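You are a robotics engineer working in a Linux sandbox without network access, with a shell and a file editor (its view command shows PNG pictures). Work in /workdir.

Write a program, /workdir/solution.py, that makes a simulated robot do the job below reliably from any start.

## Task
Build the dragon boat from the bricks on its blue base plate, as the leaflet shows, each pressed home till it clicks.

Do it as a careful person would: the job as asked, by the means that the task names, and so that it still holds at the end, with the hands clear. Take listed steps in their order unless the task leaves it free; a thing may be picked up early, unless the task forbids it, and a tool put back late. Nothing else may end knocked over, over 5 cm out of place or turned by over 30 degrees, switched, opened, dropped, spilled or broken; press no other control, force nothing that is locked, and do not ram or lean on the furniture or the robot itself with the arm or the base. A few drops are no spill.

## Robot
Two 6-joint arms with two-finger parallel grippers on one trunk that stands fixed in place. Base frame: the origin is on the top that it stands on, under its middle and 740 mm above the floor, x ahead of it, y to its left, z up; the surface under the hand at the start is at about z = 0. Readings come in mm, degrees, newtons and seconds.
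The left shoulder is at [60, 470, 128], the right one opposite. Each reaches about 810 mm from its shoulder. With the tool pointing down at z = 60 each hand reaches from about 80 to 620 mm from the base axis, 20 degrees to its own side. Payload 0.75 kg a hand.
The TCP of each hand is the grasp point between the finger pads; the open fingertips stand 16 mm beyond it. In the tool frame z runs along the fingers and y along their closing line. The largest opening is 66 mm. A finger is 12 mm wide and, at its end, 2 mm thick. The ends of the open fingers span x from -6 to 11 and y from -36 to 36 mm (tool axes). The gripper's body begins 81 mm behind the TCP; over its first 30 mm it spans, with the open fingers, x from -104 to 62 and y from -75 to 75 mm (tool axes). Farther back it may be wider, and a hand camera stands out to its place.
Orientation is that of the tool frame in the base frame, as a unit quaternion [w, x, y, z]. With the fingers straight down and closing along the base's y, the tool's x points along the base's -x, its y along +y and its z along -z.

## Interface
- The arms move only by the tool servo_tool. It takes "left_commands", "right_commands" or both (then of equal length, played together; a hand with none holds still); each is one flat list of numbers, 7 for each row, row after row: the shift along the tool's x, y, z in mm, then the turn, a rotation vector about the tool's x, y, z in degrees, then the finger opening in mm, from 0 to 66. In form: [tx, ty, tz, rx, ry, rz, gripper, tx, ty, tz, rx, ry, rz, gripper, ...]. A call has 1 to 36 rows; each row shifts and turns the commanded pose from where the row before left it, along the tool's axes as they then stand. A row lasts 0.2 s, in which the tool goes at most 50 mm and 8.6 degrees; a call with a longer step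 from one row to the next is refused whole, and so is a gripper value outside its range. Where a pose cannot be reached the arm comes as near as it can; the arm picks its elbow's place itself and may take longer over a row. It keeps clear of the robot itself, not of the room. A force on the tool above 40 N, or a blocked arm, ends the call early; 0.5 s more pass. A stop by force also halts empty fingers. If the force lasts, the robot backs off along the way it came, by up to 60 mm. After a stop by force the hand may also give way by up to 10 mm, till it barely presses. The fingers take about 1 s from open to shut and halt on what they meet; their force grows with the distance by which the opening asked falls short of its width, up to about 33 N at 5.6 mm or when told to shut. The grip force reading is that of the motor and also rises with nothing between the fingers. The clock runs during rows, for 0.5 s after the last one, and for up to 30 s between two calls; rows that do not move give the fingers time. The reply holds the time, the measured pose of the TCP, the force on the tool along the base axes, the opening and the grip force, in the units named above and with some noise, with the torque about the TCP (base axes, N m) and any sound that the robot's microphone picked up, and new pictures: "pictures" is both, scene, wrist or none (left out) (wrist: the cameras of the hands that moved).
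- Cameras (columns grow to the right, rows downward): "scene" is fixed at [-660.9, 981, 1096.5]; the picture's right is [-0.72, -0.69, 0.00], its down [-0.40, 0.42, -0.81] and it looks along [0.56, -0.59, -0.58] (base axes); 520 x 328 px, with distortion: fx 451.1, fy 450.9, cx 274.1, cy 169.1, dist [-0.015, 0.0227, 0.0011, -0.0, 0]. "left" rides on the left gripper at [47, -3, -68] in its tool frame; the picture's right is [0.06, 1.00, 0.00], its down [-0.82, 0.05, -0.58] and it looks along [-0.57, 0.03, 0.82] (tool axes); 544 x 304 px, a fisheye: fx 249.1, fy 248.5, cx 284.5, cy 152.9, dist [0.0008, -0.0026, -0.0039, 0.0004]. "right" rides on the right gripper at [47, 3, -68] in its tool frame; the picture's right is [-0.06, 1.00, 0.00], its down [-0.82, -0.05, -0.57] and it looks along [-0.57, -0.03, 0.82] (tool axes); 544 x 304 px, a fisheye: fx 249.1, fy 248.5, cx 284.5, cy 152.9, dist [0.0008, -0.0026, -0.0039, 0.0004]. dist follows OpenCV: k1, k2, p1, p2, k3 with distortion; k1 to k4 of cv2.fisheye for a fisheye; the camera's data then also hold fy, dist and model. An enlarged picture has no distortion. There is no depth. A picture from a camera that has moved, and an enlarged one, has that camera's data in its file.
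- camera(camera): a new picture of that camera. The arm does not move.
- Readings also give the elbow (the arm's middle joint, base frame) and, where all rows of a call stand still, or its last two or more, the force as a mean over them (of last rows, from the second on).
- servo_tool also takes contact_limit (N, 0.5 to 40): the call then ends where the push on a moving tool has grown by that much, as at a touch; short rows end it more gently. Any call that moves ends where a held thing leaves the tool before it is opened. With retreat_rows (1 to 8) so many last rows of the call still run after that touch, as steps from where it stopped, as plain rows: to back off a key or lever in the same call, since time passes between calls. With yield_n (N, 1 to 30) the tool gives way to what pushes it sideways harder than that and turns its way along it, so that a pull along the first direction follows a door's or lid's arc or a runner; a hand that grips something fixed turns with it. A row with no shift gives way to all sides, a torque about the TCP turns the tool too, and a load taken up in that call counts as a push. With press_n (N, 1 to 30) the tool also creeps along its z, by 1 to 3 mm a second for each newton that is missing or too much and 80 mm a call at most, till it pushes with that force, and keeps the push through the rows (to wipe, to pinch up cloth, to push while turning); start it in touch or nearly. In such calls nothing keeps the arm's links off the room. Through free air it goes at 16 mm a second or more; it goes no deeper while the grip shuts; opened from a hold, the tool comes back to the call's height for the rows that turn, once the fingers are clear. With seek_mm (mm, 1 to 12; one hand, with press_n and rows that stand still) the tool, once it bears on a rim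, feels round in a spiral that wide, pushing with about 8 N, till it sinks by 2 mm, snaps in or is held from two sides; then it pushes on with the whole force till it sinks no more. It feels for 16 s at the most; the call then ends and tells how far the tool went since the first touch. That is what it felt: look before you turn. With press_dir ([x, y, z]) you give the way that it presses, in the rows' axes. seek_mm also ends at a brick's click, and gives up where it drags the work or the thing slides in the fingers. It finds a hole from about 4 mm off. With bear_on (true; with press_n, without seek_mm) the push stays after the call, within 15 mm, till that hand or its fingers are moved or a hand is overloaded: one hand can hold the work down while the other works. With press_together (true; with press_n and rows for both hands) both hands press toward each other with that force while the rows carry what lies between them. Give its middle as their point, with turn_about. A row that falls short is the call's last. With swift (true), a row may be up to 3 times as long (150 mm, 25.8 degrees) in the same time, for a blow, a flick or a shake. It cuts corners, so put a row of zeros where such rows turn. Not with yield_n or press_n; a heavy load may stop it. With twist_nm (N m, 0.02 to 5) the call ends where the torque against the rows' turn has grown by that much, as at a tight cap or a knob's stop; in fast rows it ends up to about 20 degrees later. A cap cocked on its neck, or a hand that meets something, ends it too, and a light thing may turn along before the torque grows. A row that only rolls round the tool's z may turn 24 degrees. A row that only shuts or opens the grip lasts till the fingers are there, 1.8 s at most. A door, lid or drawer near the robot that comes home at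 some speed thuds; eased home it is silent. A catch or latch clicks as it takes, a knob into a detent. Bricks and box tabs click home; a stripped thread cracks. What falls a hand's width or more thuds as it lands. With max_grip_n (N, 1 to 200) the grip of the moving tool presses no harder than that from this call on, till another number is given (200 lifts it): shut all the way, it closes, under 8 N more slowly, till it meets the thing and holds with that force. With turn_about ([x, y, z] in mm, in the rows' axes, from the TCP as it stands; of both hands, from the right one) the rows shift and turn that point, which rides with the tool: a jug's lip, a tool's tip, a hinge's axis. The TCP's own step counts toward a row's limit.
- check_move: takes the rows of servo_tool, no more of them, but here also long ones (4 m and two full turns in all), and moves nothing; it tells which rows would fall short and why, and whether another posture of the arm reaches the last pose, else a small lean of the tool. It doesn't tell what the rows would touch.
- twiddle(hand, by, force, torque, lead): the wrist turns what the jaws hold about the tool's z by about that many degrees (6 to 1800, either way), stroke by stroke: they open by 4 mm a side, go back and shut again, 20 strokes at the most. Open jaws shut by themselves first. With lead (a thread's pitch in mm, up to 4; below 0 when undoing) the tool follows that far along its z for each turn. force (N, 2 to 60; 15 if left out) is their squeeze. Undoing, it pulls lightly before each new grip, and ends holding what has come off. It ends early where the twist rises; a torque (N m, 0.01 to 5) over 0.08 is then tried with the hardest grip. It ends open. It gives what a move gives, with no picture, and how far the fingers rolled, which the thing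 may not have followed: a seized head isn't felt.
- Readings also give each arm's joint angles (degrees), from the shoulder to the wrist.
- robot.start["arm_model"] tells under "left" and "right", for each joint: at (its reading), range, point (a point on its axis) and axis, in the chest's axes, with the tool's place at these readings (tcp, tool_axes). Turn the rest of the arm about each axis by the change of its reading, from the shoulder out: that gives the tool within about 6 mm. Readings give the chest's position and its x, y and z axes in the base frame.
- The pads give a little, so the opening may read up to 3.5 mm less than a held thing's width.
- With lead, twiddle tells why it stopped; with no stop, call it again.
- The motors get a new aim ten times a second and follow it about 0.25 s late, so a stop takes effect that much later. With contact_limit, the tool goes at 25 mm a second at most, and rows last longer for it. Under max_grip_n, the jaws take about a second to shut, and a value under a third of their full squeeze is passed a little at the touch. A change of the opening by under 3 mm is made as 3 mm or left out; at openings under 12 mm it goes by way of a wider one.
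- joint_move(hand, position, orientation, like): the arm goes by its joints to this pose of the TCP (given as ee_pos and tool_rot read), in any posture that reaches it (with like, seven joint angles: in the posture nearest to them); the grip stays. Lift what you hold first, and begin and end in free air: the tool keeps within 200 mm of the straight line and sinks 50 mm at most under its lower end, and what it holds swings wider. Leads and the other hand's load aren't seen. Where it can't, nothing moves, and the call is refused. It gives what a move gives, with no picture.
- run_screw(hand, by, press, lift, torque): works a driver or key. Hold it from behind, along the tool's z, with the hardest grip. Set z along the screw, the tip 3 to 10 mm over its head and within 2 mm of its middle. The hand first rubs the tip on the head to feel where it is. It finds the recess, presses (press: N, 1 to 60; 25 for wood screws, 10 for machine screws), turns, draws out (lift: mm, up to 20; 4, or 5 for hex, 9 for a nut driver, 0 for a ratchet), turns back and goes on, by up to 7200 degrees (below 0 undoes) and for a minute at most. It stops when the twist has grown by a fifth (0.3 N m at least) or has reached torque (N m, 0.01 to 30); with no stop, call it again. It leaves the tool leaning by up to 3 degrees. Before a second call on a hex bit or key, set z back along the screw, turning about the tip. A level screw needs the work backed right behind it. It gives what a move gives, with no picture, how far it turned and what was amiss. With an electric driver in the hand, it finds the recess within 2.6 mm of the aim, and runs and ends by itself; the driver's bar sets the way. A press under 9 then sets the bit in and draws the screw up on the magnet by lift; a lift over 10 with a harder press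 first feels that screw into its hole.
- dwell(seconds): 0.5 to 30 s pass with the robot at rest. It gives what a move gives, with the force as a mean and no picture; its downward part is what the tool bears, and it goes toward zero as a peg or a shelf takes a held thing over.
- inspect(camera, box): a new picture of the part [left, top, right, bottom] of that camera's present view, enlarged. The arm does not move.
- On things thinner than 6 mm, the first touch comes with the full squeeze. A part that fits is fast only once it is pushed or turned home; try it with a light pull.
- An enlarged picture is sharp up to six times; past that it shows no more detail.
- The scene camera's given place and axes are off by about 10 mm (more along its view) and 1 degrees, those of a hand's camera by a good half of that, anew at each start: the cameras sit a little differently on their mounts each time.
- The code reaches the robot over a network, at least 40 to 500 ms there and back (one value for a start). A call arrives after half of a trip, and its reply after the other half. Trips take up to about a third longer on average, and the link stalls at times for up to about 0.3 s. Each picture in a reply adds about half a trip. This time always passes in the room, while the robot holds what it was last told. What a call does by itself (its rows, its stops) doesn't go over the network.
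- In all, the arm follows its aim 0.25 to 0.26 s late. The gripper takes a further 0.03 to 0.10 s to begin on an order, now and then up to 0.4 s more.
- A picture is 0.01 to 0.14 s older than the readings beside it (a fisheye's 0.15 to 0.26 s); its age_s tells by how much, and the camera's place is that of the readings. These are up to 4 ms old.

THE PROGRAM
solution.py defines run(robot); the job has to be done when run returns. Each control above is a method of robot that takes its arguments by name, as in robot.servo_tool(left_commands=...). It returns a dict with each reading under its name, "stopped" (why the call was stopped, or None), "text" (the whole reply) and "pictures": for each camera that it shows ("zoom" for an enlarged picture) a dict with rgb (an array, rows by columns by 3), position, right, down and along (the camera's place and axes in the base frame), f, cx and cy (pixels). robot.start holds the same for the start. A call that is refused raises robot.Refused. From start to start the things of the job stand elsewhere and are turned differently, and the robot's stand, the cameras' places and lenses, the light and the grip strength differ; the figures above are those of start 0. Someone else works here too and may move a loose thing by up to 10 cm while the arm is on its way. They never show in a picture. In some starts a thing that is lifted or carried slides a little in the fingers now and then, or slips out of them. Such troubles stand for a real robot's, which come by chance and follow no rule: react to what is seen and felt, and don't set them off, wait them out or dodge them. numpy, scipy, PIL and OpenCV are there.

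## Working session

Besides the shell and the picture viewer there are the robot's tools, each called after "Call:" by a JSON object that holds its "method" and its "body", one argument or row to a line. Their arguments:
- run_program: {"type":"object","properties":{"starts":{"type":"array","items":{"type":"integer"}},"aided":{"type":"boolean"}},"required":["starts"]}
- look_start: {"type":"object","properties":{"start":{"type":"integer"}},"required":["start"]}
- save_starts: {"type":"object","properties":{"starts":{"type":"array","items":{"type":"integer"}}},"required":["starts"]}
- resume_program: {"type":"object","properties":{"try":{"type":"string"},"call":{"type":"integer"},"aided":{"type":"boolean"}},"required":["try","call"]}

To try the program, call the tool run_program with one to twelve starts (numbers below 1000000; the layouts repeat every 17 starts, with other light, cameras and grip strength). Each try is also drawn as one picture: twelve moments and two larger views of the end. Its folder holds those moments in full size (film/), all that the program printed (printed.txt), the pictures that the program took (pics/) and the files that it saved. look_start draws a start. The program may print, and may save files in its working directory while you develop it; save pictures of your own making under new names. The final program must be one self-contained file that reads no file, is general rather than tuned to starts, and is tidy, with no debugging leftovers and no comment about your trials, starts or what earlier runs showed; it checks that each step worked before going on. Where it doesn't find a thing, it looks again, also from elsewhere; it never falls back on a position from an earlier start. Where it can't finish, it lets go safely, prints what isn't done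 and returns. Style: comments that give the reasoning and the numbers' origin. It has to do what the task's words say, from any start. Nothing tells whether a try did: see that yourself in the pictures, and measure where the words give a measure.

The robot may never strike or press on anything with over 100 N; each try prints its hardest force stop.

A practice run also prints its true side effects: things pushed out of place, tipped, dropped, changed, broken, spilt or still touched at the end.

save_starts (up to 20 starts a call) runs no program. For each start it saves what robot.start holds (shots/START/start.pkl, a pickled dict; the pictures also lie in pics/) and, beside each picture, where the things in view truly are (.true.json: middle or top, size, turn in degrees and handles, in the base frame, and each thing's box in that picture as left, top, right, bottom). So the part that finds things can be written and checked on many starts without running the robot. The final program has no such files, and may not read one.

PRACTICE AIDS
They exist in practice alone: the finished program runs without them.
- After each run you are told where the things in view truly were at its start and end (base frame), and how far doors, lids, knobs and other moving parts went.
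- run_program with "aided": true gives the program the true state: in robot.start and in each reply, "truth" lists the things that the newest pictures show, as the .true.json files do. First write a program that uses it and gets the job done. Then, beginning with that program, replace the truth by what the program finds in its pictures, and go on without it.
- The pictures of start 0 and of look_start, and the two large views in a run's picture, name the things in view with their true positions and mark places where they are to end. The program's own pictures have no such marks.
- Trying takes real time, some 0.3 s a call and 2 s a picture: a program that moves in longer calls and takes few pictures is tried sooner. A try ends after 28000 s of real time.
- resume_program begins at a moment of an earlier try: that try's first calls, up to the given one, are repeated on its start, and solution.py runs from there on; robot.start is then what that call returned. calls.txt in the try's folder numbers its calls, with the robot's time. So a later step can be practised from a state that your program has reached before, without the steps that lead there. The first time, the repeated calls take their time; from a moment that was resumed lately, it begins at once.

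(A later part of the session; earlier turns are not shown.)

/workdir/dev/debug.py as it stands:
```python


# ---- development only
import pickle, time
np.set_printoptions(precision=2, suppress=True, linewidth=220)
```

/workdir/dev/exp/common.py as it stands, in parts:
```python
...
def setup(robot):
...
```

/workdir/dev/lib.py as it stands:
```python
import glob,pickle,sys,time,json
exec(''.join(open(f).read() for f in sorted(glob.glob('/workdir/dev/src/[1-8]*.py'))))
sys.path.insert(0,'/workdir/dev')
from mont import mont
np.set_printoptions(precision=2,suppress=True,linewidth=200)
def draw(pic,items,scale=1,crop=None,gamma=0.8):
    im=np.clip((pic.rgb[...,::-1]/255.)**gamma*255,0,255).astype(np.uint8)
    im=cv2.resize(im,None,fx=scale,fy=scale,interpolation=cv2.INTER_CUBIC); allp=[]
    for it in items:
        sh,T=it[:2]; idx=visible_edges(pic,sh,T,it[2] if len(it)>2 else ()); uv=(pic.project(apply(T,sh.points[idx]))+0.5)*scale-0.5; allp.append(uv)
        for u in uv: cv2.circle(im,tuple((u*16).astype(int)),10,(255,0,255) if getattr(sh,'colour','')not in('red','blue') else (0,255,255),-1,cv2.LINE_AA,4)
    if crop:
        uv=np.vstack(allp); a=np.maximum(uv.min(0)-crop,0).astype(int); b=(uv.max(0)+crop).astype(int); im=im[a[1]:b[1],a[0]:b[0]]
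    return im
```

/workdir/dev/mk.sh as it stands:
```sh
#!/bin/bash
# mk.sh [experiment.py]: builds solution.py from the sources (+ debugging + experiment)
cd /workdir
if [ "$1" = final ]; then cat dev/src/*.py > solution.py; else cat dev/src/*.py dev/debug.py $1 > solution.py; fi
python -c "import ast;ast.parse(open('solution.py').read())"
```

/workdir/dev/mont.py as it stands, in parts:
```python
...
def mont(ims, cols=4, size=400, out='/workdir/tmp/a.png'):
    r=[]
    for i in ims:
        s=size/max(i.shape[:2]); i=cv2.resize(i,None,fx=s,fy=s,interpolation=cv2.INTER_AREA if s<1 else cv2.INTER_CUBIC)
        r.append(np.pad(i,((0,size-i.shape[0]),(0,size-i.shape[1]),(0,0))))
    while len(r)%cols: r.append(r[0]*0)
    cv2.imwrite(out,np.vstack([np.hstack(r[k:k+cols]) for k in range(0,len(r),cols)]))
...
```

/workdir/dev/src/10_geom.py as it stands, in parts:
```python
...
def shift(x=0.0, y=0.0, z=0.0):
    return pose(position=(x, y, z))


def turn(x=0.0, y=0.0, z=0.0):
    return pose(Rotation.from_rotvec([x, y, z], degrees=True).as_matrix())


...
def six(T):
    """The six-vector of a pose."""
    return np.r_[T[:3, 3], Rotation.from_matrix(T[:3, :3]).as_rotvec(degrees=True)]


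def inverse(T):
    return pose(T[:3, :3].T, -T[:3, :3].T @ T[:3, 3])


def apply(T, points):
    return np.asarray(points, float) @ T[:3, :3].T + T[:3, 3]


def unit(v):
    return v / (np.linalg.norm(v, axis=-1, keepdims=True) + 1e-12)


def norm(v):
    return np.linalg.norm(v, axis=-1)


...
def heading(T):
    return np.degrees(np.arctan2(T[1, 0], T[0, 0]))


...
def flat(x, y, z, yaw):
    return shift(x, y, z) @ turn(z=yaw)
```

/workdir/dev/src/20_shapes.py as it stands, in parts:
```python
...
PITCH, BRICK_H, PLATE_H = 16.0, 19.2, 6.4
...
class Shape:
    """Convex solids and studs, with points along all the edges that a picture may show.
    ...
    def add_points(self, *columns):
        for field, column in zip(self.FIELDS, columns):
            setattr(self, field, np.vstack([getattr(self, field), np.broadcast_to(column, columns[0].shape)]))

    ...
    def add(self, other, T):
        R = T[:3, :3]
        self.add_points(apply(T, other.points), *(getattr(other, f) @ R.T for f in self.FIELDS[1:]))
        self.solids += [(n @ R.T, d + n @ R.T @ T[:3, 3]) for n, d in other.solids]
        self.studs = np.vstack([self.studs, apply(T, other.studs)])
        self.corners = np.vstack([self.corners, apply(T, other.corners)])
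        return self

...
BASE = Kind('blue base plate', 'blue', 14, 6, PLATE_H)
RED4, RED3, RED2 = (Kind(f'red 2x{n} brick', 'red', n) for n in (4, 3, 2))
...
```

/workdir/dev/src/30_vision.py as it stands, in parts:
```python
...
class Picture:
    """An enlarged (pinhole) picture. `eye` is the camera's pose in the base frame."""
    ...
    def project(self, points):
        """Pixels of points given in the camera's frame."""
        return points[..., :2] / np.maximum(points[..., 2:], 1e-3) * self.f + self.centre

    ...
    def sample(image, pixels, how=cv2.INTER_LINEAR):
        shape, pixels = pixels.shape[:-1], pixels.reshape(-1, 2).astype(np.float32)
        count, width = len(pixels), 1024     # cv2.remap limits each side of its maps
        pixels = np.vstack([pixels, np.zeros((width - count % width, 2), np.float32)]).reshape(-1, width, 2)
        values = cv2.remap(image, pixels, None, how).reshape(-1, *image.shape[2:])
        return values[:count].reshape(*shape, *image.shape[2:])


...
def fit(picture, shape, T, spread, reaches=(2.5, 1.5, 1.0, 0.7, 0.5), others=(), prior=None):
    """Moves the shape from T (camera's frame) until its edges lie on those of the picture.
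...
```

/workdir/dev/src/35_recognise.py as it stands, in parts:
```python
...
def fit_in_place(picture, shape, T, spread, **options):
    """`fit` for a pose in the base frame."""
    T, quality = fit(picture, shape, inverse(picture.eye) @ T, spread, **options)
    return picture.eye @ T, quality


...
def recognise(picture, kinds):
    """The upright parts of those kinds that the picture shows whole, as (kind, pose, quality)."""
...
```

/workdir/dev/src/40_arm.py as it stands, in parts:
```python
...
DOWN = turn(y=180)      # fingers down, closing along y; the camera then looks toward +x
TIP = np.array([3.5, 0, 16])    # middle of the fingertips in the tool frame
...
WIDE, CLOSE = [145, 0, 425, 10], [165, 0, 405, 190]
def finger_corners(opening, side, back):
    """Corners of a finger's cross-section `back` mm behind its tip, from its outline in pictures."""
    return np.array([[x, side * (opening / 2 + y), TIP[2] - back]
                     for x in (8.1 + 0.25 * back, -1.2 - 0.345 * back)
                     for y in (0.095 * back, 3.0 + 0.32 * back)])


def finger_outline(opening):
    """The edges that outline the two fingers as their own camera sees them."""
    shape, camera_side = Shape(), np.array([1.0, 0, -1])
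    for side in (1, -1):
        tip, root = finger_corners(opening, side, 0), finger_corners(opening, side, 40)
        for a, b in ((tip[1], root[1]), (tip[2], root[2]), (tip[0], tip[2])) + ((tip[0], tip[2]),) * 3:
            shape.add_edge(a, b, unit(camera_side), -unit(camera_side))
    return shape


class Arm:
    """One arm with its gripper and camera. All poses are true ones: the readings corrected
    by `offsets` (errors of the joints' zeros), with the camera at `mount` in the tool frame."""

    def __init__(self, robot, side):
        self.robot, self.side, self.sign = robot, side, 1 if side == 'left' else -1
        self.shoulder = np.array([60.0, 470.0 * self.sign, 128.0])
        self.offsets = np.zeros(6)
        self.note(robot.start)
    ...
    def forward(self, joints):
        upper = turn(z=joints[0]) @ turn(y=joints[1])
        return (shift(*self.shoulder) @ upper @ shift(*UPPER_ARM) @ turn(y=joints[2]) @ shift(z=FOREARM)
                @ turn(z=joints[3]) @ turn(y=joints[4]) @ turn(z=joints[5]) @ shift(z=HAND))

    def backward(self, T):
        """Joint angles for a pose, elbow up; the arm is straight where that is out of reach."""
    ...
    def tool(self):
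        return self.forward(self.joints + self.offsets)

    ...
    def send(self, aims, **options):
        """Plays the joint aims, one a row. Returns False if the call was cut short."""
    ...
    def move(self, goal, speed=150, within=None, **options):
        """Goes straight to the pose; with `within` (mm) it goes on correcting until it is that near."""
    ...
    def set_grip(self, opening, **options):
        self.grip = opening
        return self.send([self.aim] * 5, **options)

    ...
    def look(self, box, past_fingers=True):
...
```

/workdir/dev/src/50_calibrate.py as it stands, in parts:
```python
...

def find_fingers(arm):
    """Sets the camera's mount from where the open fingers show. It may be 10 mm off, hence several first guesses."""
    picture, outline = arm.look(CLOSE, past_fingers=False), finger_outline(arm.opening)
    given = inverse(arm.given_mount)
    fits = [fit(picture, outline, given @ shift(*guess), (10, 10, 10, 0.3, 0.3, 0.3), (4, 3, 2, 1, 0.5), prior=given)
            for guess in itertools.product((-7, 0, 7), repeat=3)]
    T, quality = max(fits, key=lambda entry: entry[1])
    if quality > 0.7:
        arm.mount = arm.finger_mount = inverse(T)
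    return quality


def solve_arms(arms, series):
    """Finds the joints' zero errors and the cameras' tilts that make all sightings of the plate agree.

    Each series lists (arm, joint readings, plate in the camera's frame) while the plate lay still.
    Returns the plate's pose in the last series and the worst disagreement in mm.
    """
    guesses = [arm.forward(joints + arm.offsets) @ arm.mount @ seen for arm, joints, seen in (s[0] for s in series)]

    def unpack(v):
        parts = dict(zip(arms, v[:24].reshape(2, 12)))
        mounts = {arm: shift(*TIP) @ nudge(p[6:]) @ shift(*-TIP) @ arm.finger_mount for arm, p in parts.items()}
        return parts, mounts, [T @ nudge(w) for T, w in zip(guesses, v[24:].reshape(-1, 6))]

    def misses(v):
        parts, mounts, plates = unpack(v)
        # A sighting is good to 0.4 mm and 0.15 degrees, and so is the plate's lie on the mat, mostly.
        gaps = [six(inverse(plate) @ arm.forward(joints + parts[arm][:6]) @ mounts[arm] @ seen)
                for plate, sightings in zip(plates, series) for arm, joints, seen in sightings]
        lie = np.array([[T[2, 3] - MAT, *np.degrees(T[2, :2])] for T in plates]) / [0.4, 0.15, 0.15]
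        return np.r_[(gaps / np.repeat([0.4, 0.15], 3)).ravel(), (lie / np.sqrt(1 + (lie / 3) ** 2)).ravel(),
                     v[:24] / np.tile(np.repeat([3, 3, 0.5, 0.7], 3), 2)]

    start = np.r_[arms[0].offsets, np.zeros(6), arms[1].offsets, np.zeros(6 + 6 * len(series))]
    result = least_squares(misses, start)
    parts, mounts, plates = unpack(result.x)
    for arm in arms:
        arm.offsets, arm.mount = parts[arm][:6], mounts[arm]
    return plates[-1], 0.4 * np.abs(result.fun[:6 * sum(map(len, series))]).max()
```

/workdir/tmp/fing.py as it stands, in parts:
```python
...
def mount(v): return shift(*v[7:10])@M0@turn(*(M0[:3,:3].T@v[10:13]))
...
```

Call:
{"method": "run_program", "body": {
  "starts": [0]
}}

```text
start 0: the program ran to its end; ended at 177 s after 66 calls; force stops 0; side effects: none; picture: runs/012_start0/film.png
truly, at the start (base frame, mm): blue base plate middle [221.0, -2.0, 14.0], turned 90.0 degrees; red two-by-four brick middle [314.0, 196.0, 21.0], turned 88.0 degrees; red two-by-two brick middle [409.0, -178.0, 21.0], turned 28.0 degrees; red two-by-four brick middle [229.0, 164.0, 21.0], turned 67.0 degrees; yellow two-by-four brick middle [315.0, -221.0, 21.0], turned 87.0 degrees; yellow two-by-four brick middle [379.0, 150.0, 21.0], turned -154.0 degrees; yellow two-by-four brick middle [398.0, -239.0, 21.0], turned 162.0 degrees; brown two-by-six building plate middle [298.0, -334.0, 14.0], turned 147.0 degrees; brown two-by-six building plate middle [374.0, -89.0, 14.0], turned 90.0 degrees; white two-by-two brick middle [270.0, 267.0, 21.0], turned -86.0 degrees; white two-by-two brick middle [403.0, 212.0, 21.0], turned 68.0 degrees; green two-by-two brick middle [354.0, 48.0, 21.0], turned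 168.0 degrees; green two-by-two brick middle [427.0, 264.0, 21.0], turned 2.0 degrees; beige round brick middle [425.0, -13.0, 21.0], turned -70.0 degrees; beige round brick middle [449.0, -91.0, 21.0], turned 129.0 degrees; green two-by-two sloped brick middle [297.0, 360.0, 21.0], turned 138.0 degrees
truly, at the end (base frame, mm): blue base plate middle [221.0, -2.0, 14.0], turned 90.0 degrees; red two-by-four brick middle [314.0, 196.0, 21.0], turned 88.0 degrees; red two-by-two brick middle [409.0, -178.0, 21.0], turned 28.0 degrees; red two-by-four brick middle [229.0, 164.0, 21.0], turned 67.0 degrees; yellow two-by-four brick middle [315.0, -221.0, 21.0], turned 87.0 degrees; yellow two-by-four brick middle [379.0, 150.0, 21.0], turned -154.0 degrees; yellow two-by-four brick middle [398.0, -239.0, 21.0], turned 162.0 degrees; brown two-by-six building plate middle [298.0, -334.0, 14.0], turned 147.0 degrees; brown two-by-six building plate middle [374.0, -89.0, 14.0], turned 90.0 degrees; white two-by-two brick middle [270.0, 267.0, 21.0], turned -86.0 degrees; white two-by-two brick middle [403.0, 212.0, 21.0], turned 68.0 degrees; green two-by-two brick middle [354.0, 48.0, 21.0], turned 168.0 degrees; green two-by-two brick middle [427.0, 264.0, 21.0], turned 2.0 degrees; beige round brick middle [425.0, -13.0, 21.0], turned -70.0 degrees; beige round brick middle [449.0, -91.0, 21.0], turned 129.0 degrees; green two-by-two sloped brick middle [297.0, 360.0, 21.0], turned 138.0 degrees
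 195.17   9.16   0.1   -0.35  88.41] 0.92
left red 2x4 brick [233.27 163.2    9.53   2.51   0.81  67.41] 0.98
left white 2x2 brick [274.71 265.23   9.53   0.18  -0.39   4.26] 0.86
left green 2x2 slope [301.87 359.13   9.38   1.51  -0.3  138.23] 0.84
left green 2x2 brick [431.84 262.27   9.12   0.08   0.24   1.92] 0.93
left white 2x2 brick [273.54 265.79   9.5    0.22   0.01   4.19] 0.92
left orange 1x2 brick [340.11 255.28   8.3   -0.27  -0.42 123.39] 0.96
left green 2x2 slope [300.59 358.94  10.88   0.69   0.41 138.38] 0.88
left red 2x4 brick [318.9  195.09   9.48   0.09   0.38 -91.61] 0.98
left white 2x2 brick [275.1  266.53   8.94   0.65  -0.36   4.09] 0.91
left yellow 2x4 brick [ 384.3   148.17   10.52    0.1    -0.41 -154.  ] 0.95
left white 2x2 brick [408.9  210.6   10.14  -0.62  -0.46 157.4 ] 0.83
left orange 1x2 brick [341.6  256.74   7.61  -0.21  -0.43 123.42] 0.92
left green 2x2 brick [317.67 -17.49   7.65   1.03  -0.45  91.86] 0.93
left beige round brick [430.96 -14.53   8.66  -0.01  -0.76  19.71] 0.89
left red 2x3 brick [432.09  79.72   9.02  -0.32   0.95 172.91] 0.87
left green 2x2 brick [359.84  47.09   7.8   -0.94  -0.52 167.5 ] 0.97
right green 2x3 slope [322.57 -67.94   7.38   1.93  -1.1  179.64] 0.77
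right green 2x2 brick [319.96 -16.19   7.09   0.52  -0.27  92.01] 0.91
right orange 1x2 brick [ 199.98 -259.24    3.73    0.24   -0.1  -163.61] 0.94
right orange 1x2 brick [ 198.33 -258.47    6.31   -4.87   -2.   -164.01] 0.83
right brown 2x6 plate [ 302.95 -335.49    6.54   -0.26    2.13  146.48] 0.93
right yellow 2x4 brick [ 319.57 -221.68    7.      0.41   -0.24  -93.39] 0.94
right yellow 2x4 brick [ 403.42 -239.18    7.68   -0.89   -1.23  162.05] 0.94
right brown 2x6 plate [ 302.6  -334.89    6.92   -0.22    2.21  146.57] 0.84
right yellow 2x4 brick [ 319.3  -222.6     6.91   -0.25    0.04   86.64] 0.93
right green 2x3 slope [320.78 -67.79   6.24   0.82   0.08 179.68] 0.90
right red 2x2 brick [ 414.96 -179.14    6.15   -0.42   -0.39  117.89] 0.93
right brown 2x6 plate [379.21 -89.62   8.01   0.87   0.09  90.02] 0.88
right beige round brick [454.88 -92.05   9.45  -1.3   -1.21 128.87] 0.94
right green 2x3 slope [321.04 -69.22   6.38   1.5    0.99 179.42] 0.90
right green 2x2 brick [317.51 -17.21   7.67  -0.09   1.49   2.09] 0.99
right beige round brick [430.29 -14.05  10.2   -0.21  -0.29 109.75] 0.92
right green 2x2 brick [359.78  48.17   7.32   0.19   0.01  77.71] 0.97
right brown 2x6 plate [379.17 -89.97   8.86  -0.77   1.01 -90.15] 0.94
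```

```bash
cd /workdir; cat runs/012_start0/printed.txt | cut -c1-200
```

```text
solution.py:274: RuntimeWarning: invalid value encountered in divide
  slope = (profile[:, 4:] - profile[:, :-4]) / 2 / profile.mean(1, keepdims=True)
fingers 0.9501105080367296 [-4.91  5.36  2.85 -0.18 -0.05  0.16]
left 0 (0, 0) [207.78 -21.03 209.76] q0.98 seen [239.86   4.2    6.52  -1.64  -4.54  89.78] plate [238.4   -7.63   9.    -2.95  -2.94  89.71] worst 0.01 0.1s
left 60 (0, 0) [258.24 -15.22 172.84] q0.98 seen [237.17  -5.9    5.75  -2.91  -3.92  89.34] plate [212.06  -9.78   8.99  -0.02  -0.03  87.88] worst 0.18 0.1s
left -60 (0, 0) [193.96 -22.76 172.66] q0.98 seen [212.36 -10.32   8.55  -0.06  -0.01  87.99] plate [212.28  -9.1    8.98  -0.05  -0.06  87.93] worst 0.30 0.1s
left 0 (18, 0) [263.06 -15.69 165.98] q0.97 seen [212.68  -9.05   9.73  -0.27   0.    87.94] plate [213.49  -8.57   8.97  -0.16  -0.21  88.35] worst 0.36 0.2s
left 0 (-18, 0) [167.92 -45.88 163.27] q0.93 seen [213.47  -8.44   8.53   0.25  -0.23  88.31] plate [213.94  -8.21   8.98  -0.14  -0.29  88.75] worst 0.58 0.2s
left 20 (0, -20) [185.77  20.53 179.24] q0.93 seen [213.41  -7.48   8.71   0.12   0.01  88.79] plate [214.14  -8.05   8.98  -0.08  -0.3   88.55] worst 0.84 0.1s
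skip -20 (0, 15) [207.44 -70.97 161.72]
left 120 (0, -10) [210.78 -18.4  183.75] q0.97 seen [214.9   -8.2    9.05  -0.07  -0.54  88.52] plate [214.22  -8.3    8.99  -0.07  -0.32  88.53] worst 0.67 0.2s
left -120 (0, -10) [224.87  -5.8  183.8 ] q0.99 seen [214.22  -8.37   9.19  -0.06  -0.48  88.48] plate [214.31  -8.32   8.99  -0.09  -0.36  88.51] worst 0.63 0.2s
fingers 0.6772632322246666 [-0. -0.  0.  0.  0.  0.]
right 0 (0, 0) [222.58  12.   209.27] q0.98 seen [218.9   -9.86   4.58  -0.19   0.92  90.65] plate [223.14  -5.39   8.98  -0.08  -0.36  89.57] worst 0.63 0.2s
right 60 (0, 0) [207.68  14.97 169.43] q0.96 seen [228.36  -7.37   9.24  -0.52  -0.76  89.61] plate [222.79  -5.6    8.98  -0.13  -0.39  89.5 ] worst 0.76 0.2s
right -60 (0, 0) [244.38  -1.38 169.77] q0.97 seen [222.04  -2.08   9.01  -0.97   0.12  89.52] plate [228.78  -3.25   8.79  -0.03  -0.46  90.36] worst 0.93 0.3s
right 0 (18, 0) [188.86  33.86 161.27] q0.93 seen [229.42  -4.21   8.35  -0.01  -0.18  90.26] plate [228.93  -3.39   8.87  -0.15  -0.51  90.24] worst 1.16 0.2s
right 0 (-18, 0) [282.3   -0.04 161.47] q0.97 seen [226.83  -3.33   8.53  -0.23  -0.86  90.31] plate [229.09  -2.41   8.86  -0.01  -0.6   90.07] worst 1.19 0.3s
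right 20 (0, -20) [228.34 -41.36 175.23] q0.95 seen [230.15   0.24   9.85  -0.26  -1.01  90.  ] plate [227.1   -3.22   8.88  -0.05  -0.61  89.82] worst 1.54 0.3s
skip -20 (0, 15) [266.14  44.78 156.94]
right 120 (0, -10) [236.3   -2.25 178.83] q0.98 seen [228.19  -3.76   8.59   0.18  -0.42  89.82] plate [226.96  -3.1    8.88   0.01  -0.58  89.83] worst 1.59 0.3s
right -120 (0, -10) [221.65   4.69 178.89] q0.97 seen [227.86  -2.46   8.84   0.02  -0.17  89.86] plate [227.26  -2.89   8.93   0.04  -0.55  89.82] worst 1.59 0.3s
[ 1.53 -0.12 -0.63 -4.09  0.06  0.56] [-0.32 -0.02  0.07 -0.07  0.3   0.03]
[-0.1  -0.18 -0.34 -0.31 -0.31  0.34] [-2.51 -2.62 -1.59  0.08 -0.62  0.33]
left green 2x3 slope [322.49 -69.89   7.4    1.99  -1.09 179.62] 0.75
left green 2x2 brick [319.91 -18.06   7.24   0.57  -0.14   2.17] 0.90
left red 2x4 brick [319.75 195.17   9.16   0.1   -0.35  88.41] 0.92
left red 2x4 brick [233.27 163.2    9.53   2.51   0.81  67.41] 0.98
left white 2x2 brick [274.71 265.23   9.53   0.18  -0.39   4.26] 0.86
left green 2x2 slope [301.87 359.13   9.38   1.51  -0.3  138.23] 0.84
left green 2x2 brick [431.84 262.27   9.12   0.08   0.24   1.92] 0.93
left white 2x2 brick [273.54 265.79   9.5    0.22   0.01   4.19] 0.92
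left orange 1x2 brick [340.11 255.28   8.3   -0.27  -0.42 123.39] 0.96
left green 2x2 slope [300.59 358.94  10.88   0.69   0.41 138.38] 0.88
left red 2x4 brick [318.9  195.09   9.48   0.09   0.38 -91.61] 0.98
left white 2x2 brick [275.1  266.53   8.94   0.65  -0.36   4.09] 0.91
left yellow 2x4 brick [ 384.3   148.17   10.52    0.1    -0.41 -154.  ] 0.95
left white 2x2 brick [408.9  210.6   10.14  -0.62  -0.46 157.4 ] 0.83
left orange 1x2 brick [341.6  256.74   7.61  -0.21  -0.43 123.42] 0.92
left green 2x2 brick [317.67 -17.49   7.65   1.03  -0.45  91.86] 0.93
left beige round brick [430.96 -14.53   8.66  -0.01  -0.76  19.71] 0.89
left red 2x3 brick [432.09  79.72   9.02  -0.32   0.95 172.91] 0.87
left green 2x2 brick [359.84  47.09   7.8   -0.94  -0.52 167.5 ] 0.97
right green 2x3 slope [322.57 -67.94   7.38   1.93  -1.1  179.64] 0.77
right green 2x2 brick [319.96 -16.19   7.09   0.52  -0.27  92.01] 0.91
right orange 1x2 brick [ 199.98 -259.24    3.73    0.24   -0.1  -163.61] 0.94
right orange 1x2 brick [ 198.33 -258.47    6.31   -4.87   -2.   -164.01] 0.83
right brown 2x6 plate [ 302.95 -335.49    6.54   -0.26    2.13  146.48] 0.93
right yellow 2x4 brick [ 319.57 -221.68    7.      0.41   -0.24  -93.39] 0.94
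right yellow 2x4 brick [ 403.42 -239.18    7.68   -0.89   -1.23  162.05] 0.94
right brown 2x6 plate [ 302.6  -334.89    6.92   -0.22    2.21  146.57] 0.84
right yellow 2x4 brick [ 319.3  -222.6     6.91   -0.25    0.04   86.64] 0.93
right green 2x3 slope [320.78 -67.79   6.24   0.82   0.08 179.68] 0.90
right red 2x2 brick [ 414.96 -179.14    6.15   -0.42   -0.39  117.89] 0.93
right brown 2x6 plate [379.21 -89.62   8.01   0.87   0.09  90.02] 0.88
right beige round brick [454.88 -92.05   9.45  -1.3   -1.21 128.87] 0.94
right green 2x3 slope [321.04 -69.22   6.38   1.5    0.99 179.42] 0.90
right green 2x2 brick [317.51 -17.21   7.67  -0.09   1.49   2.09] 0.99
right beige round brick [430.29 -14.05  10.2   -0.21  -0.29 109.75] 0.92
right green 2x2 brick [359.78  48.17   7.32   0.19   0.01  77.71] 0.97
right brown 2x6 plate [379.17 -89.97   8.86  -0.77   1.01 -90.15] 0.94
```

```bash
cd /workdir; cat > tmp/ff.py <<'E'
exec(open('dev/lib.py').read())
ims=[]
for st in range(17):
    f=(glob.glob('runs/008_start%d/log.pkl'%st)+glob.glob('runs/007_start%d/log.pkl'%st))[0]
    class R: start=pickle.load(open('shots/%d/start.pkl'%st,'rb'))
    for e in pickle.load(open(f,'rb')):
        if e['tag']!='plate': continue
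        arm=Arm(R,e['h']); p=Picture(e['pic']); arm.look=lambda *a,**k:p; arm.opening=e['r'][e['h']+'_gripper_width']
        t=time.time(); q=find_fingers(arm); print(st,e['h'],'%.2f'%q,six(arm.mount@inverse(arm.given_mount)),'%.1f'%(time.time()-t))
        if q<0.85: ims.append(draw(p,[(finger_outline(66),inverse(arm.mount))],gamma=.6))
if ims: mont(ims[:12],4,400)
E
sed -i 's/if quality > 0.7:/if quality > 0.0:/' dev/src/50_calibrate.py; python tmp/ff.py 2>&1 | grep -v -i warn
```

```text
  r = _umath_linalg.det(a, signature=signature)
0 left 0.94 [-4.91  5.37  2.86 -0.22 -0.06  0.15] 0.1
0 right 0.65 [-5.96 -0.19  3.21  0.04 -0.05 -0.1 ] 0.1
1 left 1.00 [-1.73  6.85  3.25 -0.06 -0.17 -0.01] 0.1
1 right 0.94 [-4.67  0.03  9.11 -0.04 -0.06  0.1 ] 0.1
2 left 0.91 [-2.14 -1.28 -4.08 -0.19 -0.14  0.25] 0.1
2 right 1.00 [-2.68 -1.32  2.08  0.21 -0.06 -0.05] 0.1
3 left 1.00 [ 8.53  0.3  -3.97  0.01 -0.04 -0.17] 0.1
3 right 0.97 [ 3.57 -1.01 -4.64 -0.09 -0.17  0.03] 0.1
4 left 0.94 [-1.51 -1.94 -4.89 -0.05 -0.17  0.05] 0.1
4 right 1.00 [ 4.33 -2.27 -4.27 -0.37  0.13  0.34] 0.1
5 left 1.00 [-0.38  2.9  -2.95  0.02 -0.12 -0.08] 0.1
5 right 0.99 [ 8.41  0.21 -7.41 -0.34 -0.05  0.45] 0.1
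Traceback (most recent call last):
  File "/workdir/tmp/ff.py", line 9, in <module>
    t=time.time(); q=find_fingers(arm); print(st,e['h'],'%.2f'%q,six(arm.mount@inverse(arm.given_mount)),'%.1f'%(time.time()-t))
                     ~~~~~~~~~~~~^^^^^
  File "<string>", line 594, in find_fingers
  File "<string>", line 306, in fit
  File "<string>", line 33, in six
  File "scipy/spatial/transform/_rotation.pyx", line 1159, in scipy.spatial.transform._rotation.Rotation.from_matrix
numpy.linalg.LinAlgError: SVD did not converge
```

View /workdir/tmp/a.png

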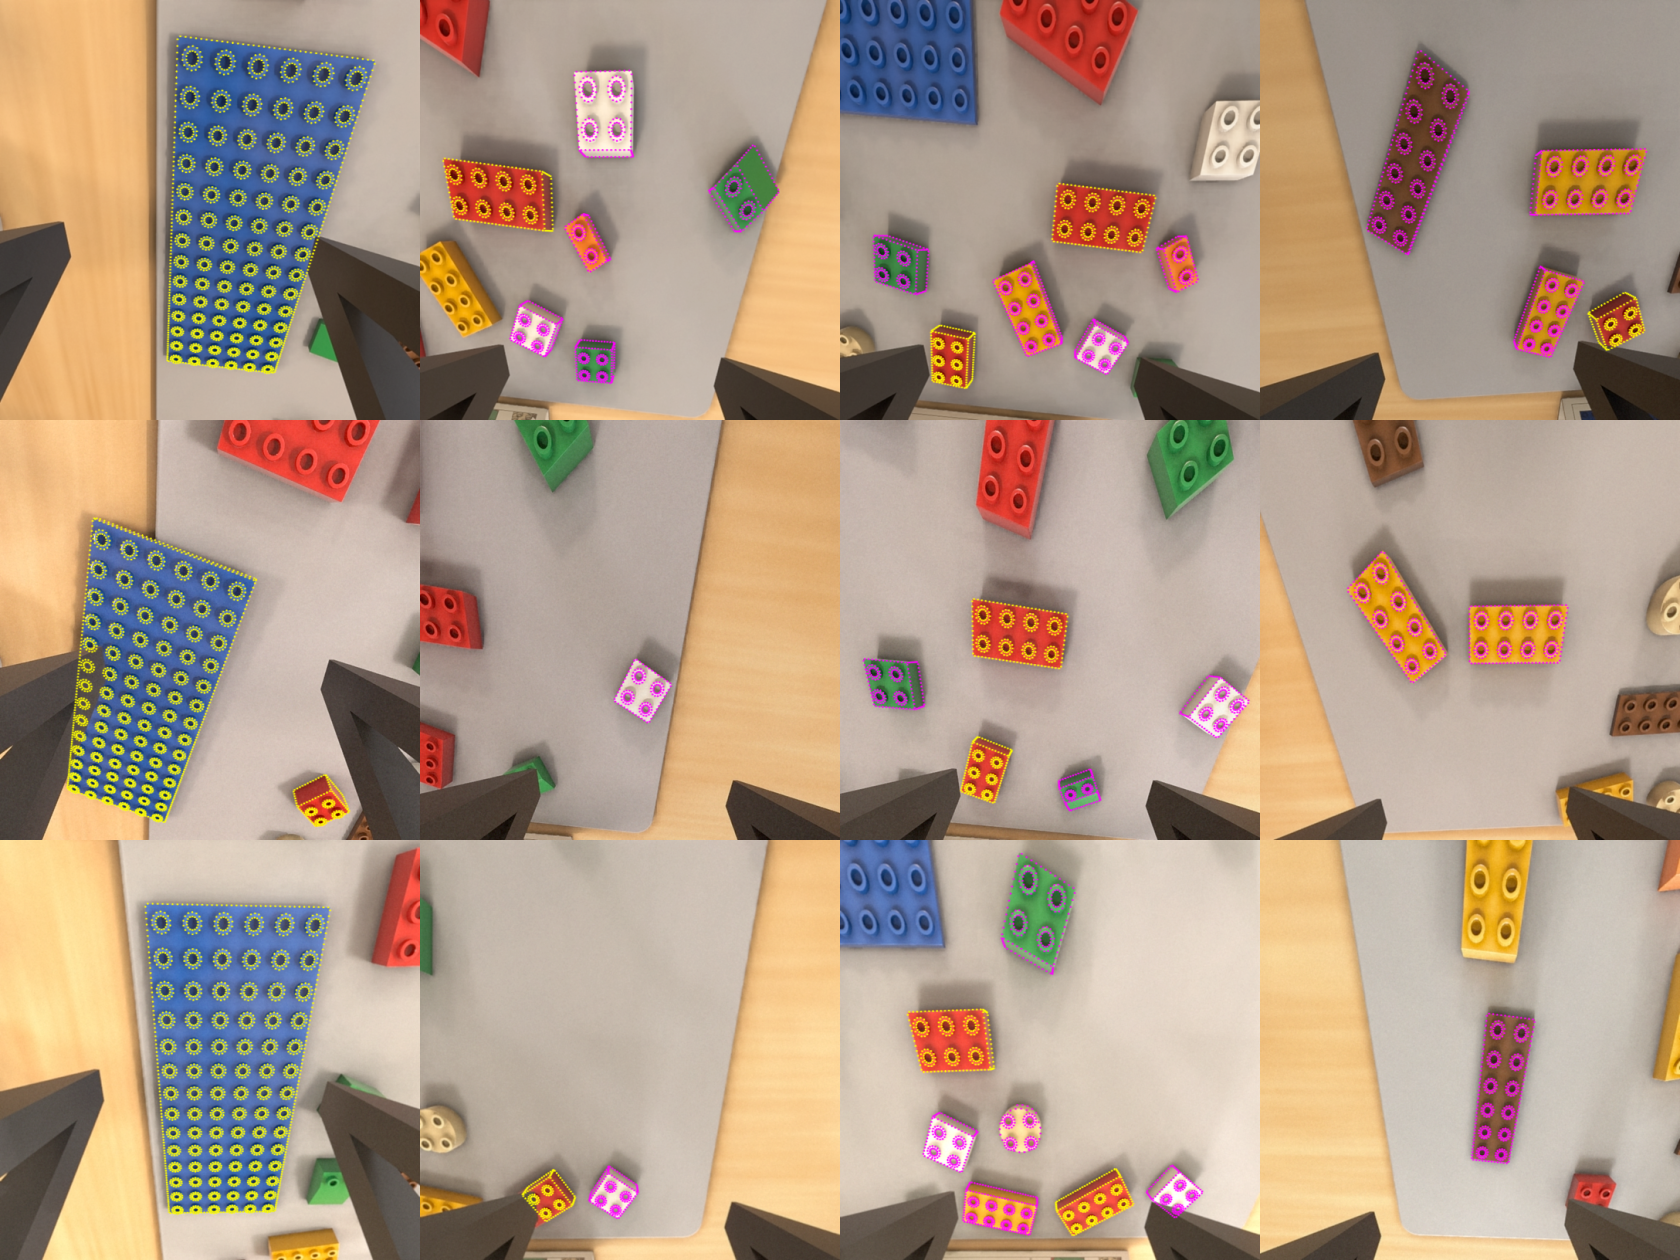

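```bash
cd /workdir; sed -i 's/values = cv2.remap(image, pixels, None, how)/values = cv2.remap(image, pixels, None, how, borderMode=cv2.BORDER_REPLICATE)/' dev/src/30_vision.py; python tmp/ff.py 2>&1 | awk '$3<0.93'
```

```text
2 left 0.92 [-2.14 -1.28 -4.08 -0.19 -0.14  0.25] 0.1
4 right 0.81 [ 5.93 -0.81 -8.64 -0.59  0.11  0.85] 0.1
6 left 0.91 [-3.01 -4.5   4.3  -0.25 -0.14  0.31] 0.1
6 right 0.71 [-1.85  8.38  8.61  0.27  0.03 -0.45] 0.1
8 right 0.84 [  8.37   6.23 -11.73   0.12  -0.11  -0.09] 0.1
9 right 0.85 [ 5.67 -6.28  2.6   0.27 -0.08 -0.23] 0.1
10 left 0.84 [ 1.2   1.89 -1.6   0.09 -0.06 -0.18] 0.1
10 right 0.88 [ 5.23 -4.16 -5.25  0.09 -0.16 -0.15] 0.1
12 left 0.91 [-5.27 -0.22  9.87  0.06 -0.1  -0.1 ] 0.1
12 right 0.79 [10.67  0.28 -8.04  0.43 -0.04 -0.61] 0.1
14 left 0.90 [-6.58 -3.98 -3.26 -0.01 -0.16  0.03] 0.1
14 right 0.92 [ 0.88  3.89 -6.36 -0.02 -0.12  0.09] 0.1
16 left 0.70 [-8.75 -5.95 11.97 -0.19 -0.    0.18] 0.1
16 right 0.90 [-8.3  -7.61 10.56 -0.08 -0.01  0.2 ] 0.1
```

View /workdir/tmp/a.png

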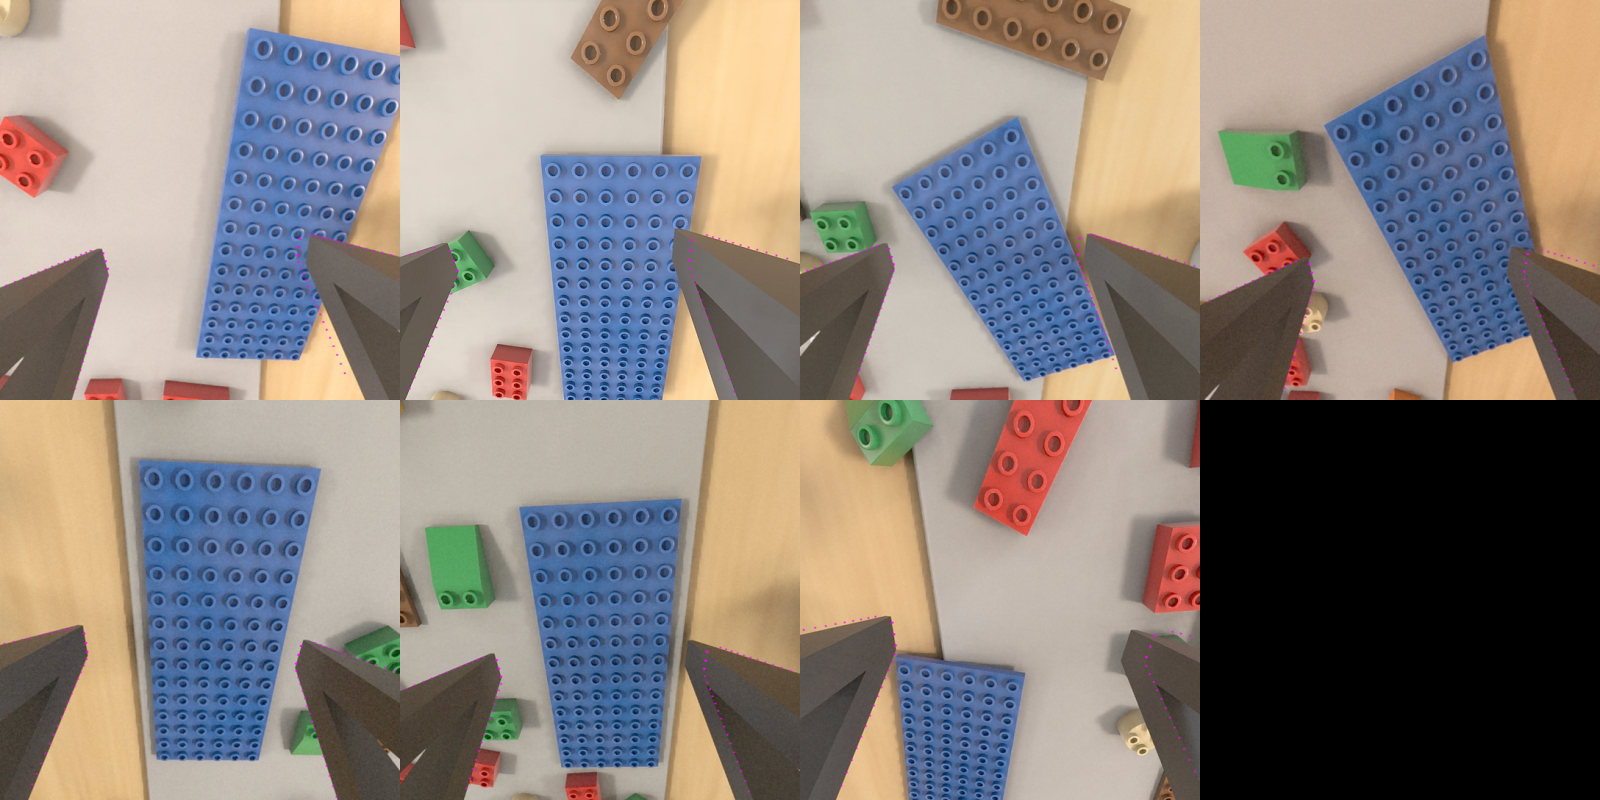

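```bash
cd /workdir; python - <<'E'
p='dev/src/40_arm.py'; s=open(p).read()
a=s.index("def finger_outline"); b=s.index("class Arm")
s=s[:a]+'''def finger_outline(opening):
    """The edges that outline the two black fingers as their own camera sees them."""
    shape, to_camera = Shape(), unit(np.array([1.0, 0, -1]))
    for side in (1, -1):
        tip, root = finger_corners(opening, side, 0), finger_corners(opening, side, 40)
        for a, b, outside in ((tip[1], root[1], (1, 0, 1)), (tip[2], root[2], (0, -side, 0)),
                              (tip[0], tip[2], (0, -side, 0))):
            shape.add_points(np.linspace(a, b, 14)[1:-1], unit(b - a), to_camera, to_camera, outside)
    return shape


'''+s[b:]
open(p,'w').write(s)
p='dev/src/50_calibrate.py'; s=open(p).read()
a=s.index("def find_fingers"); b=s.index("def solve_arms")
s=s[:a]+'''def find_fingers(arm):
    """Sets the camera's mount from where the open fingers show. Returns whether they were found."""
    picture, outline = arm.look(CLOSE, past_fingers=False), finger_outline(arm.opening)
    given = inverse(arm.given_mount)
    # The mount may be a centimetre off: first seek the place where it is darkest just inside the outline.
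    guesses = np.array(list(itertools.product(np.arange(-15, 16, 1.2), repeat=3)))
    light = np.log(picture.rgb.max(2) + np.float32(10))
    outside, inside = (picture.sample(light, picture.project(
        apply(given, outline.points + way * outline.bright + guesses[:, None]))) for way in (0.9, -0.9))
    guess = guesses[np.minimum(outside - inside, 0.6).mean(1).argmax()]
    T, quality = fit(picture, outline, given @ shift(*guess), (3, 3, 3, 0.3, 0.3, 0.3), (1.5, 1, 0.7, 0.5))
    if quality > 0.8:
        arm.mount = arm.finger_mount = inverse(T)
    return quality


'''+s[b:]
open(p,'w').write(s)
E
python tmp/ff.py 2>&1 | cut -c1-70 | paste - -
```

```text
0 left 0.95 [-4.9   5.37  2.85 -0.2  -0.05  0.15] 0.2	0 right 0.90 [-2.33 -3.08 -4.78  0.13 -0.12 -0.09] 0.1
1 left 0.96 [-1.72  6.88  3.36 -0.07 -0.12  0.03] 0.1	1 right 0.94 [-4.71 -0.12  9.59  0.07 -0.06 -0.04] 0.1
2 left 0.89 [-2.14 -1.27 -4.05 -0.18 -0.09  0.25] 0.1	2 right 1.00 [-2.67 -1.34  2.11  0.18 -0.04 -0.08] 0.1
3 left 1.00 [ 8.52  0.32 -3.94  0.04 -0.02 -0.14] 0.1	3 right 0.98 [ 3.55 -1.01 -4.62 -0.06 -0.1   0.02] 0.1
4 left 0.82 [-1.53 -1.9  -4.77 -0.02 -0.08  0.07] 0.1	4 right 0.93 [ 4.32 -2.28 -4.22 -0.34  0.11  0.33] 0.1
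5 left 0.98 [-0.36  2.9  -2.91  0.02 -0.09 -0.07] 0.1	5 right 0.98 [ 8.41  0.2  -7.38 -0.33 -0.05  0.43] 0.1
6 left 0.85 [-2.99 -4.48  4.34 -0.22 -0.09  0.29] 0.2	6 right 0.90 [ 0.09 11.64  2.09 -0.18 -0.09  0.29] 0.1
7 left 0.98 [ 1.4   0.75  0.66 -0.03 -0.08 -0.04] 0.1	7 right 0.97 [ 4.98 -5.65 -8.66 -0.06 -0.07 -0.13] 0.1
8 left 0.91 [-2.8   2.46  3.26  0.1  -0.12 -0.1 ] 0.1	8 right 0.97 [ 7.37  5.13 -8.66  0.4  -0.15 -0.45] 0.1
9 left 0.90 [ 6.5  -1.85 -1.59  0.14 -0.07 -0.19] 0.1	9 right 0.84 [ 9.39 -3.7  -4.75  0.07 -0.02 -0.03] 0.1
10 left 0.80 [ 1.2   1.89 -1.61  0.09 -0.03 -0.16] 0.1	10 right 0.83 [ 5.3  -4.14 -5.25  0.1  -0.1  -0.1 ] 0.1
11 left 0.96 [ 3.05 -1.89 -8.77 -0.05 -0.13  0.04] 0.1	11 right 1.00 [ 10.04  -1.01 -12.53   0.01   0.05   0.02] 0.1
12 left 0.92 [-5.24 -0.22  9.89  0.08 -0.08 -0.08] 0.1	12 right 0.99 [ 14.14   3.62 -17.48  -0.43   0.02   0.51] 0.1
13 left 0.90 [-0.51 -0.63 -4.26 -0.34 -0.04  0.3 ] 0.1	13 right 0.92 [ 2.91  0.32 -3.47 -0.09 -0.08  0.21] 0.2
14 left 0.89 [-6.58 -3.99 -3.23 -0.03 -0.1   0.03] 0.1	14 right 0.95 [ 0.88  3.89 -6.35 -0.04 -0.09  0.08] 0.1
15 left 0.98 [-3.12 -2.35  3.14  0.1  -0.08 -0.19] 0.1	15 right 0.97 [ 4.31 -2.14 -3.54 -0.29 -0.1   0.38] 0.1
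16 left 0.90 [-4.5  -3.2   3.88 -0.08 -0.05  0.05] 0.1	16 right 0.90 [-8.34 -7.82 11.44  0.13 -0.04 -0.15] 0.1
```

```bash
cd /workdir; python - <<'E'
p='dev/src/50_calibrate.py'; s=open(p).read()
s=s.replace('''    # The mount may be a centimetre off: first seek the place where it is darkest just inside the outline.
    guesses = np.array(list(itertools.product(np.arange(-15, 16, 1.2), repeat=3)))
''','''    # The mount may be a centimetre off, and twice that along the view: first seek the shift
    # with which it is darkest just inside the outline.
    guesses = np.mgrid[-17:18:1.2, -17:18:1.2, -30:31:2.5].reshape(3, -1).T
''').replace("apply(given, outline.points + way * outline.bright + guesses[:, None]))) for way in (0.9, -0.9))","apply(given, outline.points + way * outline.bright) + guesses[:, None])) for way in (0.9, -0.9))").replace("given @ shift(*guess)","shift(*guess) @ given").replace("quality > 0.8","quality > 0.7")
open(p,'w').write(s)
E
python tmp/ff.py 2>&1 | awk '{print $3}' | paste -s
cat >> dev/exp/common.py <<'E'
def snd(r): return [l for l in r['text'].split('\n') if not l.startswith(('left_','right_','chest','clock','left joints','right joints'))]
def state(arm,tag):
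    r=arm.reply; s=arm.side
    print(tag,'t%.1f'%r['clock'],'tool',arm.tool[:3,3],'F',r[s+'_wrist_force'],'M',r[s+'_ft_torque'],'g',r[s+'_gripper_width'],r[s+'_grasp_force'],'aim-q',arm.aim-arm.joints,r['stopped'],snd(r))
def gripT(tip_h,yaw=0): return shift(z=tip_h)@turn(z=yaw)@DOWN@shift(*-TIP)
def pick(arm,kind,guess,tip_h=7,opening=46,want=None):
    opts=[guess@turn(z=a) for a in kind.turns]
    T=min(opts,key=lambda T:abs(arm.backward(T@gripT(tip_h))[5]))
    G=T@gripT(tip_h)
    arm.move(shift(z=100)@G); arm.grip=66; arm.move(shift(z=45)@G)
    p=arm.look(CLOSE); r=recognise(p,[kind]); S=min(r,key=lambda e:norm(e[1][:3,3]-guess[:3,3]))[1]
    S=min([S@turn(z=a) for a in kind.turns],key=lambda X:norm(six(inverse(X)@T)[3:])); print('seen',six(S))
    S=flat(*S[:3,3],heading(S)); G=S@gripT(tip_h)
    arm.grip=opening; arm.move(shift(z=22)@G,within=1.0); arm.move(G,speed=60,within=1.0); state(arm,'down')
    print('miss',six(inverse(G)@arm.tool))
    p=arm.look(CLOSE); S,q=fit_in_place(p,kind,S,(3,3,3,3,3,3)); print('before',six(inverse(G)@S),q)
    held=inverse(arm.tool)@S
    arm.set_grip(0); state(arm,'shut')
    arm.move(shift(z=40)@arm.tool,speed=80); state(arm,'lift')
    held=held.copy(); held[1,3]=0
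    p=arm.look(CLOSE); S,q=fit_in_place(p,kind,arm.tool@held,(3,3,3,3,3,3)); held=inverse(arm.tool)@S; print('held',six(gripT(tip_h)@held),q)
    return held
def measure(arm,kind,held,boat,plate,target,tag=''):
    p=arm.look(CLOSE)
    S,q=fit_in_place(p,kind,arm.tool@held,(3,3,3,3,3,3))
    P,q2=fit_in_place(p,boat,plate,(5,5,5,3,3,3),others=[(kind,inverse(p.eye)@S)])
    held=inverse(arm.tool)@S
    print('   ',tag,'rel',six(inverse(P@target)@S),'q %.2f %.2f'%(q,q2),'inhand',six(gripT(7)@held),'plate',six(P))
    return held,P
def slot(kind,c,z): return shift((c+kind.half[0]/16-7)*16+0.1,0,z)
E
cat > dev/exp/press1.py <<'E'
def run(robot):
    arms,plate=setup(robot); arm=arms[0]
    if np.sin(np.radians(heading(plate)))>0: plate=plate@turn(z=180)
    boat=Shape().add(BASE,np.eye(4))
    held=pick(arm,RED4,flat(229,164,9,67)); target=slot(RED4,2,PLATE_H)
    arm.move(shift(z=30)@arm.tool)
    arm.move(plate@target@shift(z=50)@inverse(held))
    for h in (15,7,7):
        arm.move(plate@target@shift(z=h)@inverse(held),within=0.6); state(arm,'hover')
        held,plate=measure(arm,RED4,held,boat,plate,target)
    G=plate@target@shift(z=3)@inverse(held)
    arm.move(G,speed=30); state(arm,'in'); held,plate=measure(arm,RED4,held,boat,plate,target)
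    for k in range(14):
        A=arm.backward(shift(z=-2.5)@arm.forward(arm.aim)); arm.send([A]*3); state(arm,'push%d'%k); held,plate=measure(arm,RED4,held,boat,plate,target)
        if 'click' in arm.reply['text'] or arm.reply['stopped']: break
    arm.move(shift(z=0.5)@arm.tool); state(arm,'ease')
    arm.set_grip(40); state(arm,'open')
    S=arm.tool@held; arm.move(shift(z=30)@arm.tool,speed=60); measure(arm,RED4,inverse(arm.tool)@S,boat,plate,target)
E
dev/mk.sh "dev/exp/common.py dev/exp/press1.py"
```

```text
0.95	0.90	0.95	0.94	0.89	1.00	1.00	0.98	0.82	0.93	0.98	0.98	0.85	0.90	0.98	0.97	0.91	0.97	0.90	0.84	0.80	0.83	0.96	1.00	0.92	0.99	0.90	0.92	0.89	0.95	0.98	0.97	0.90	0.90
```

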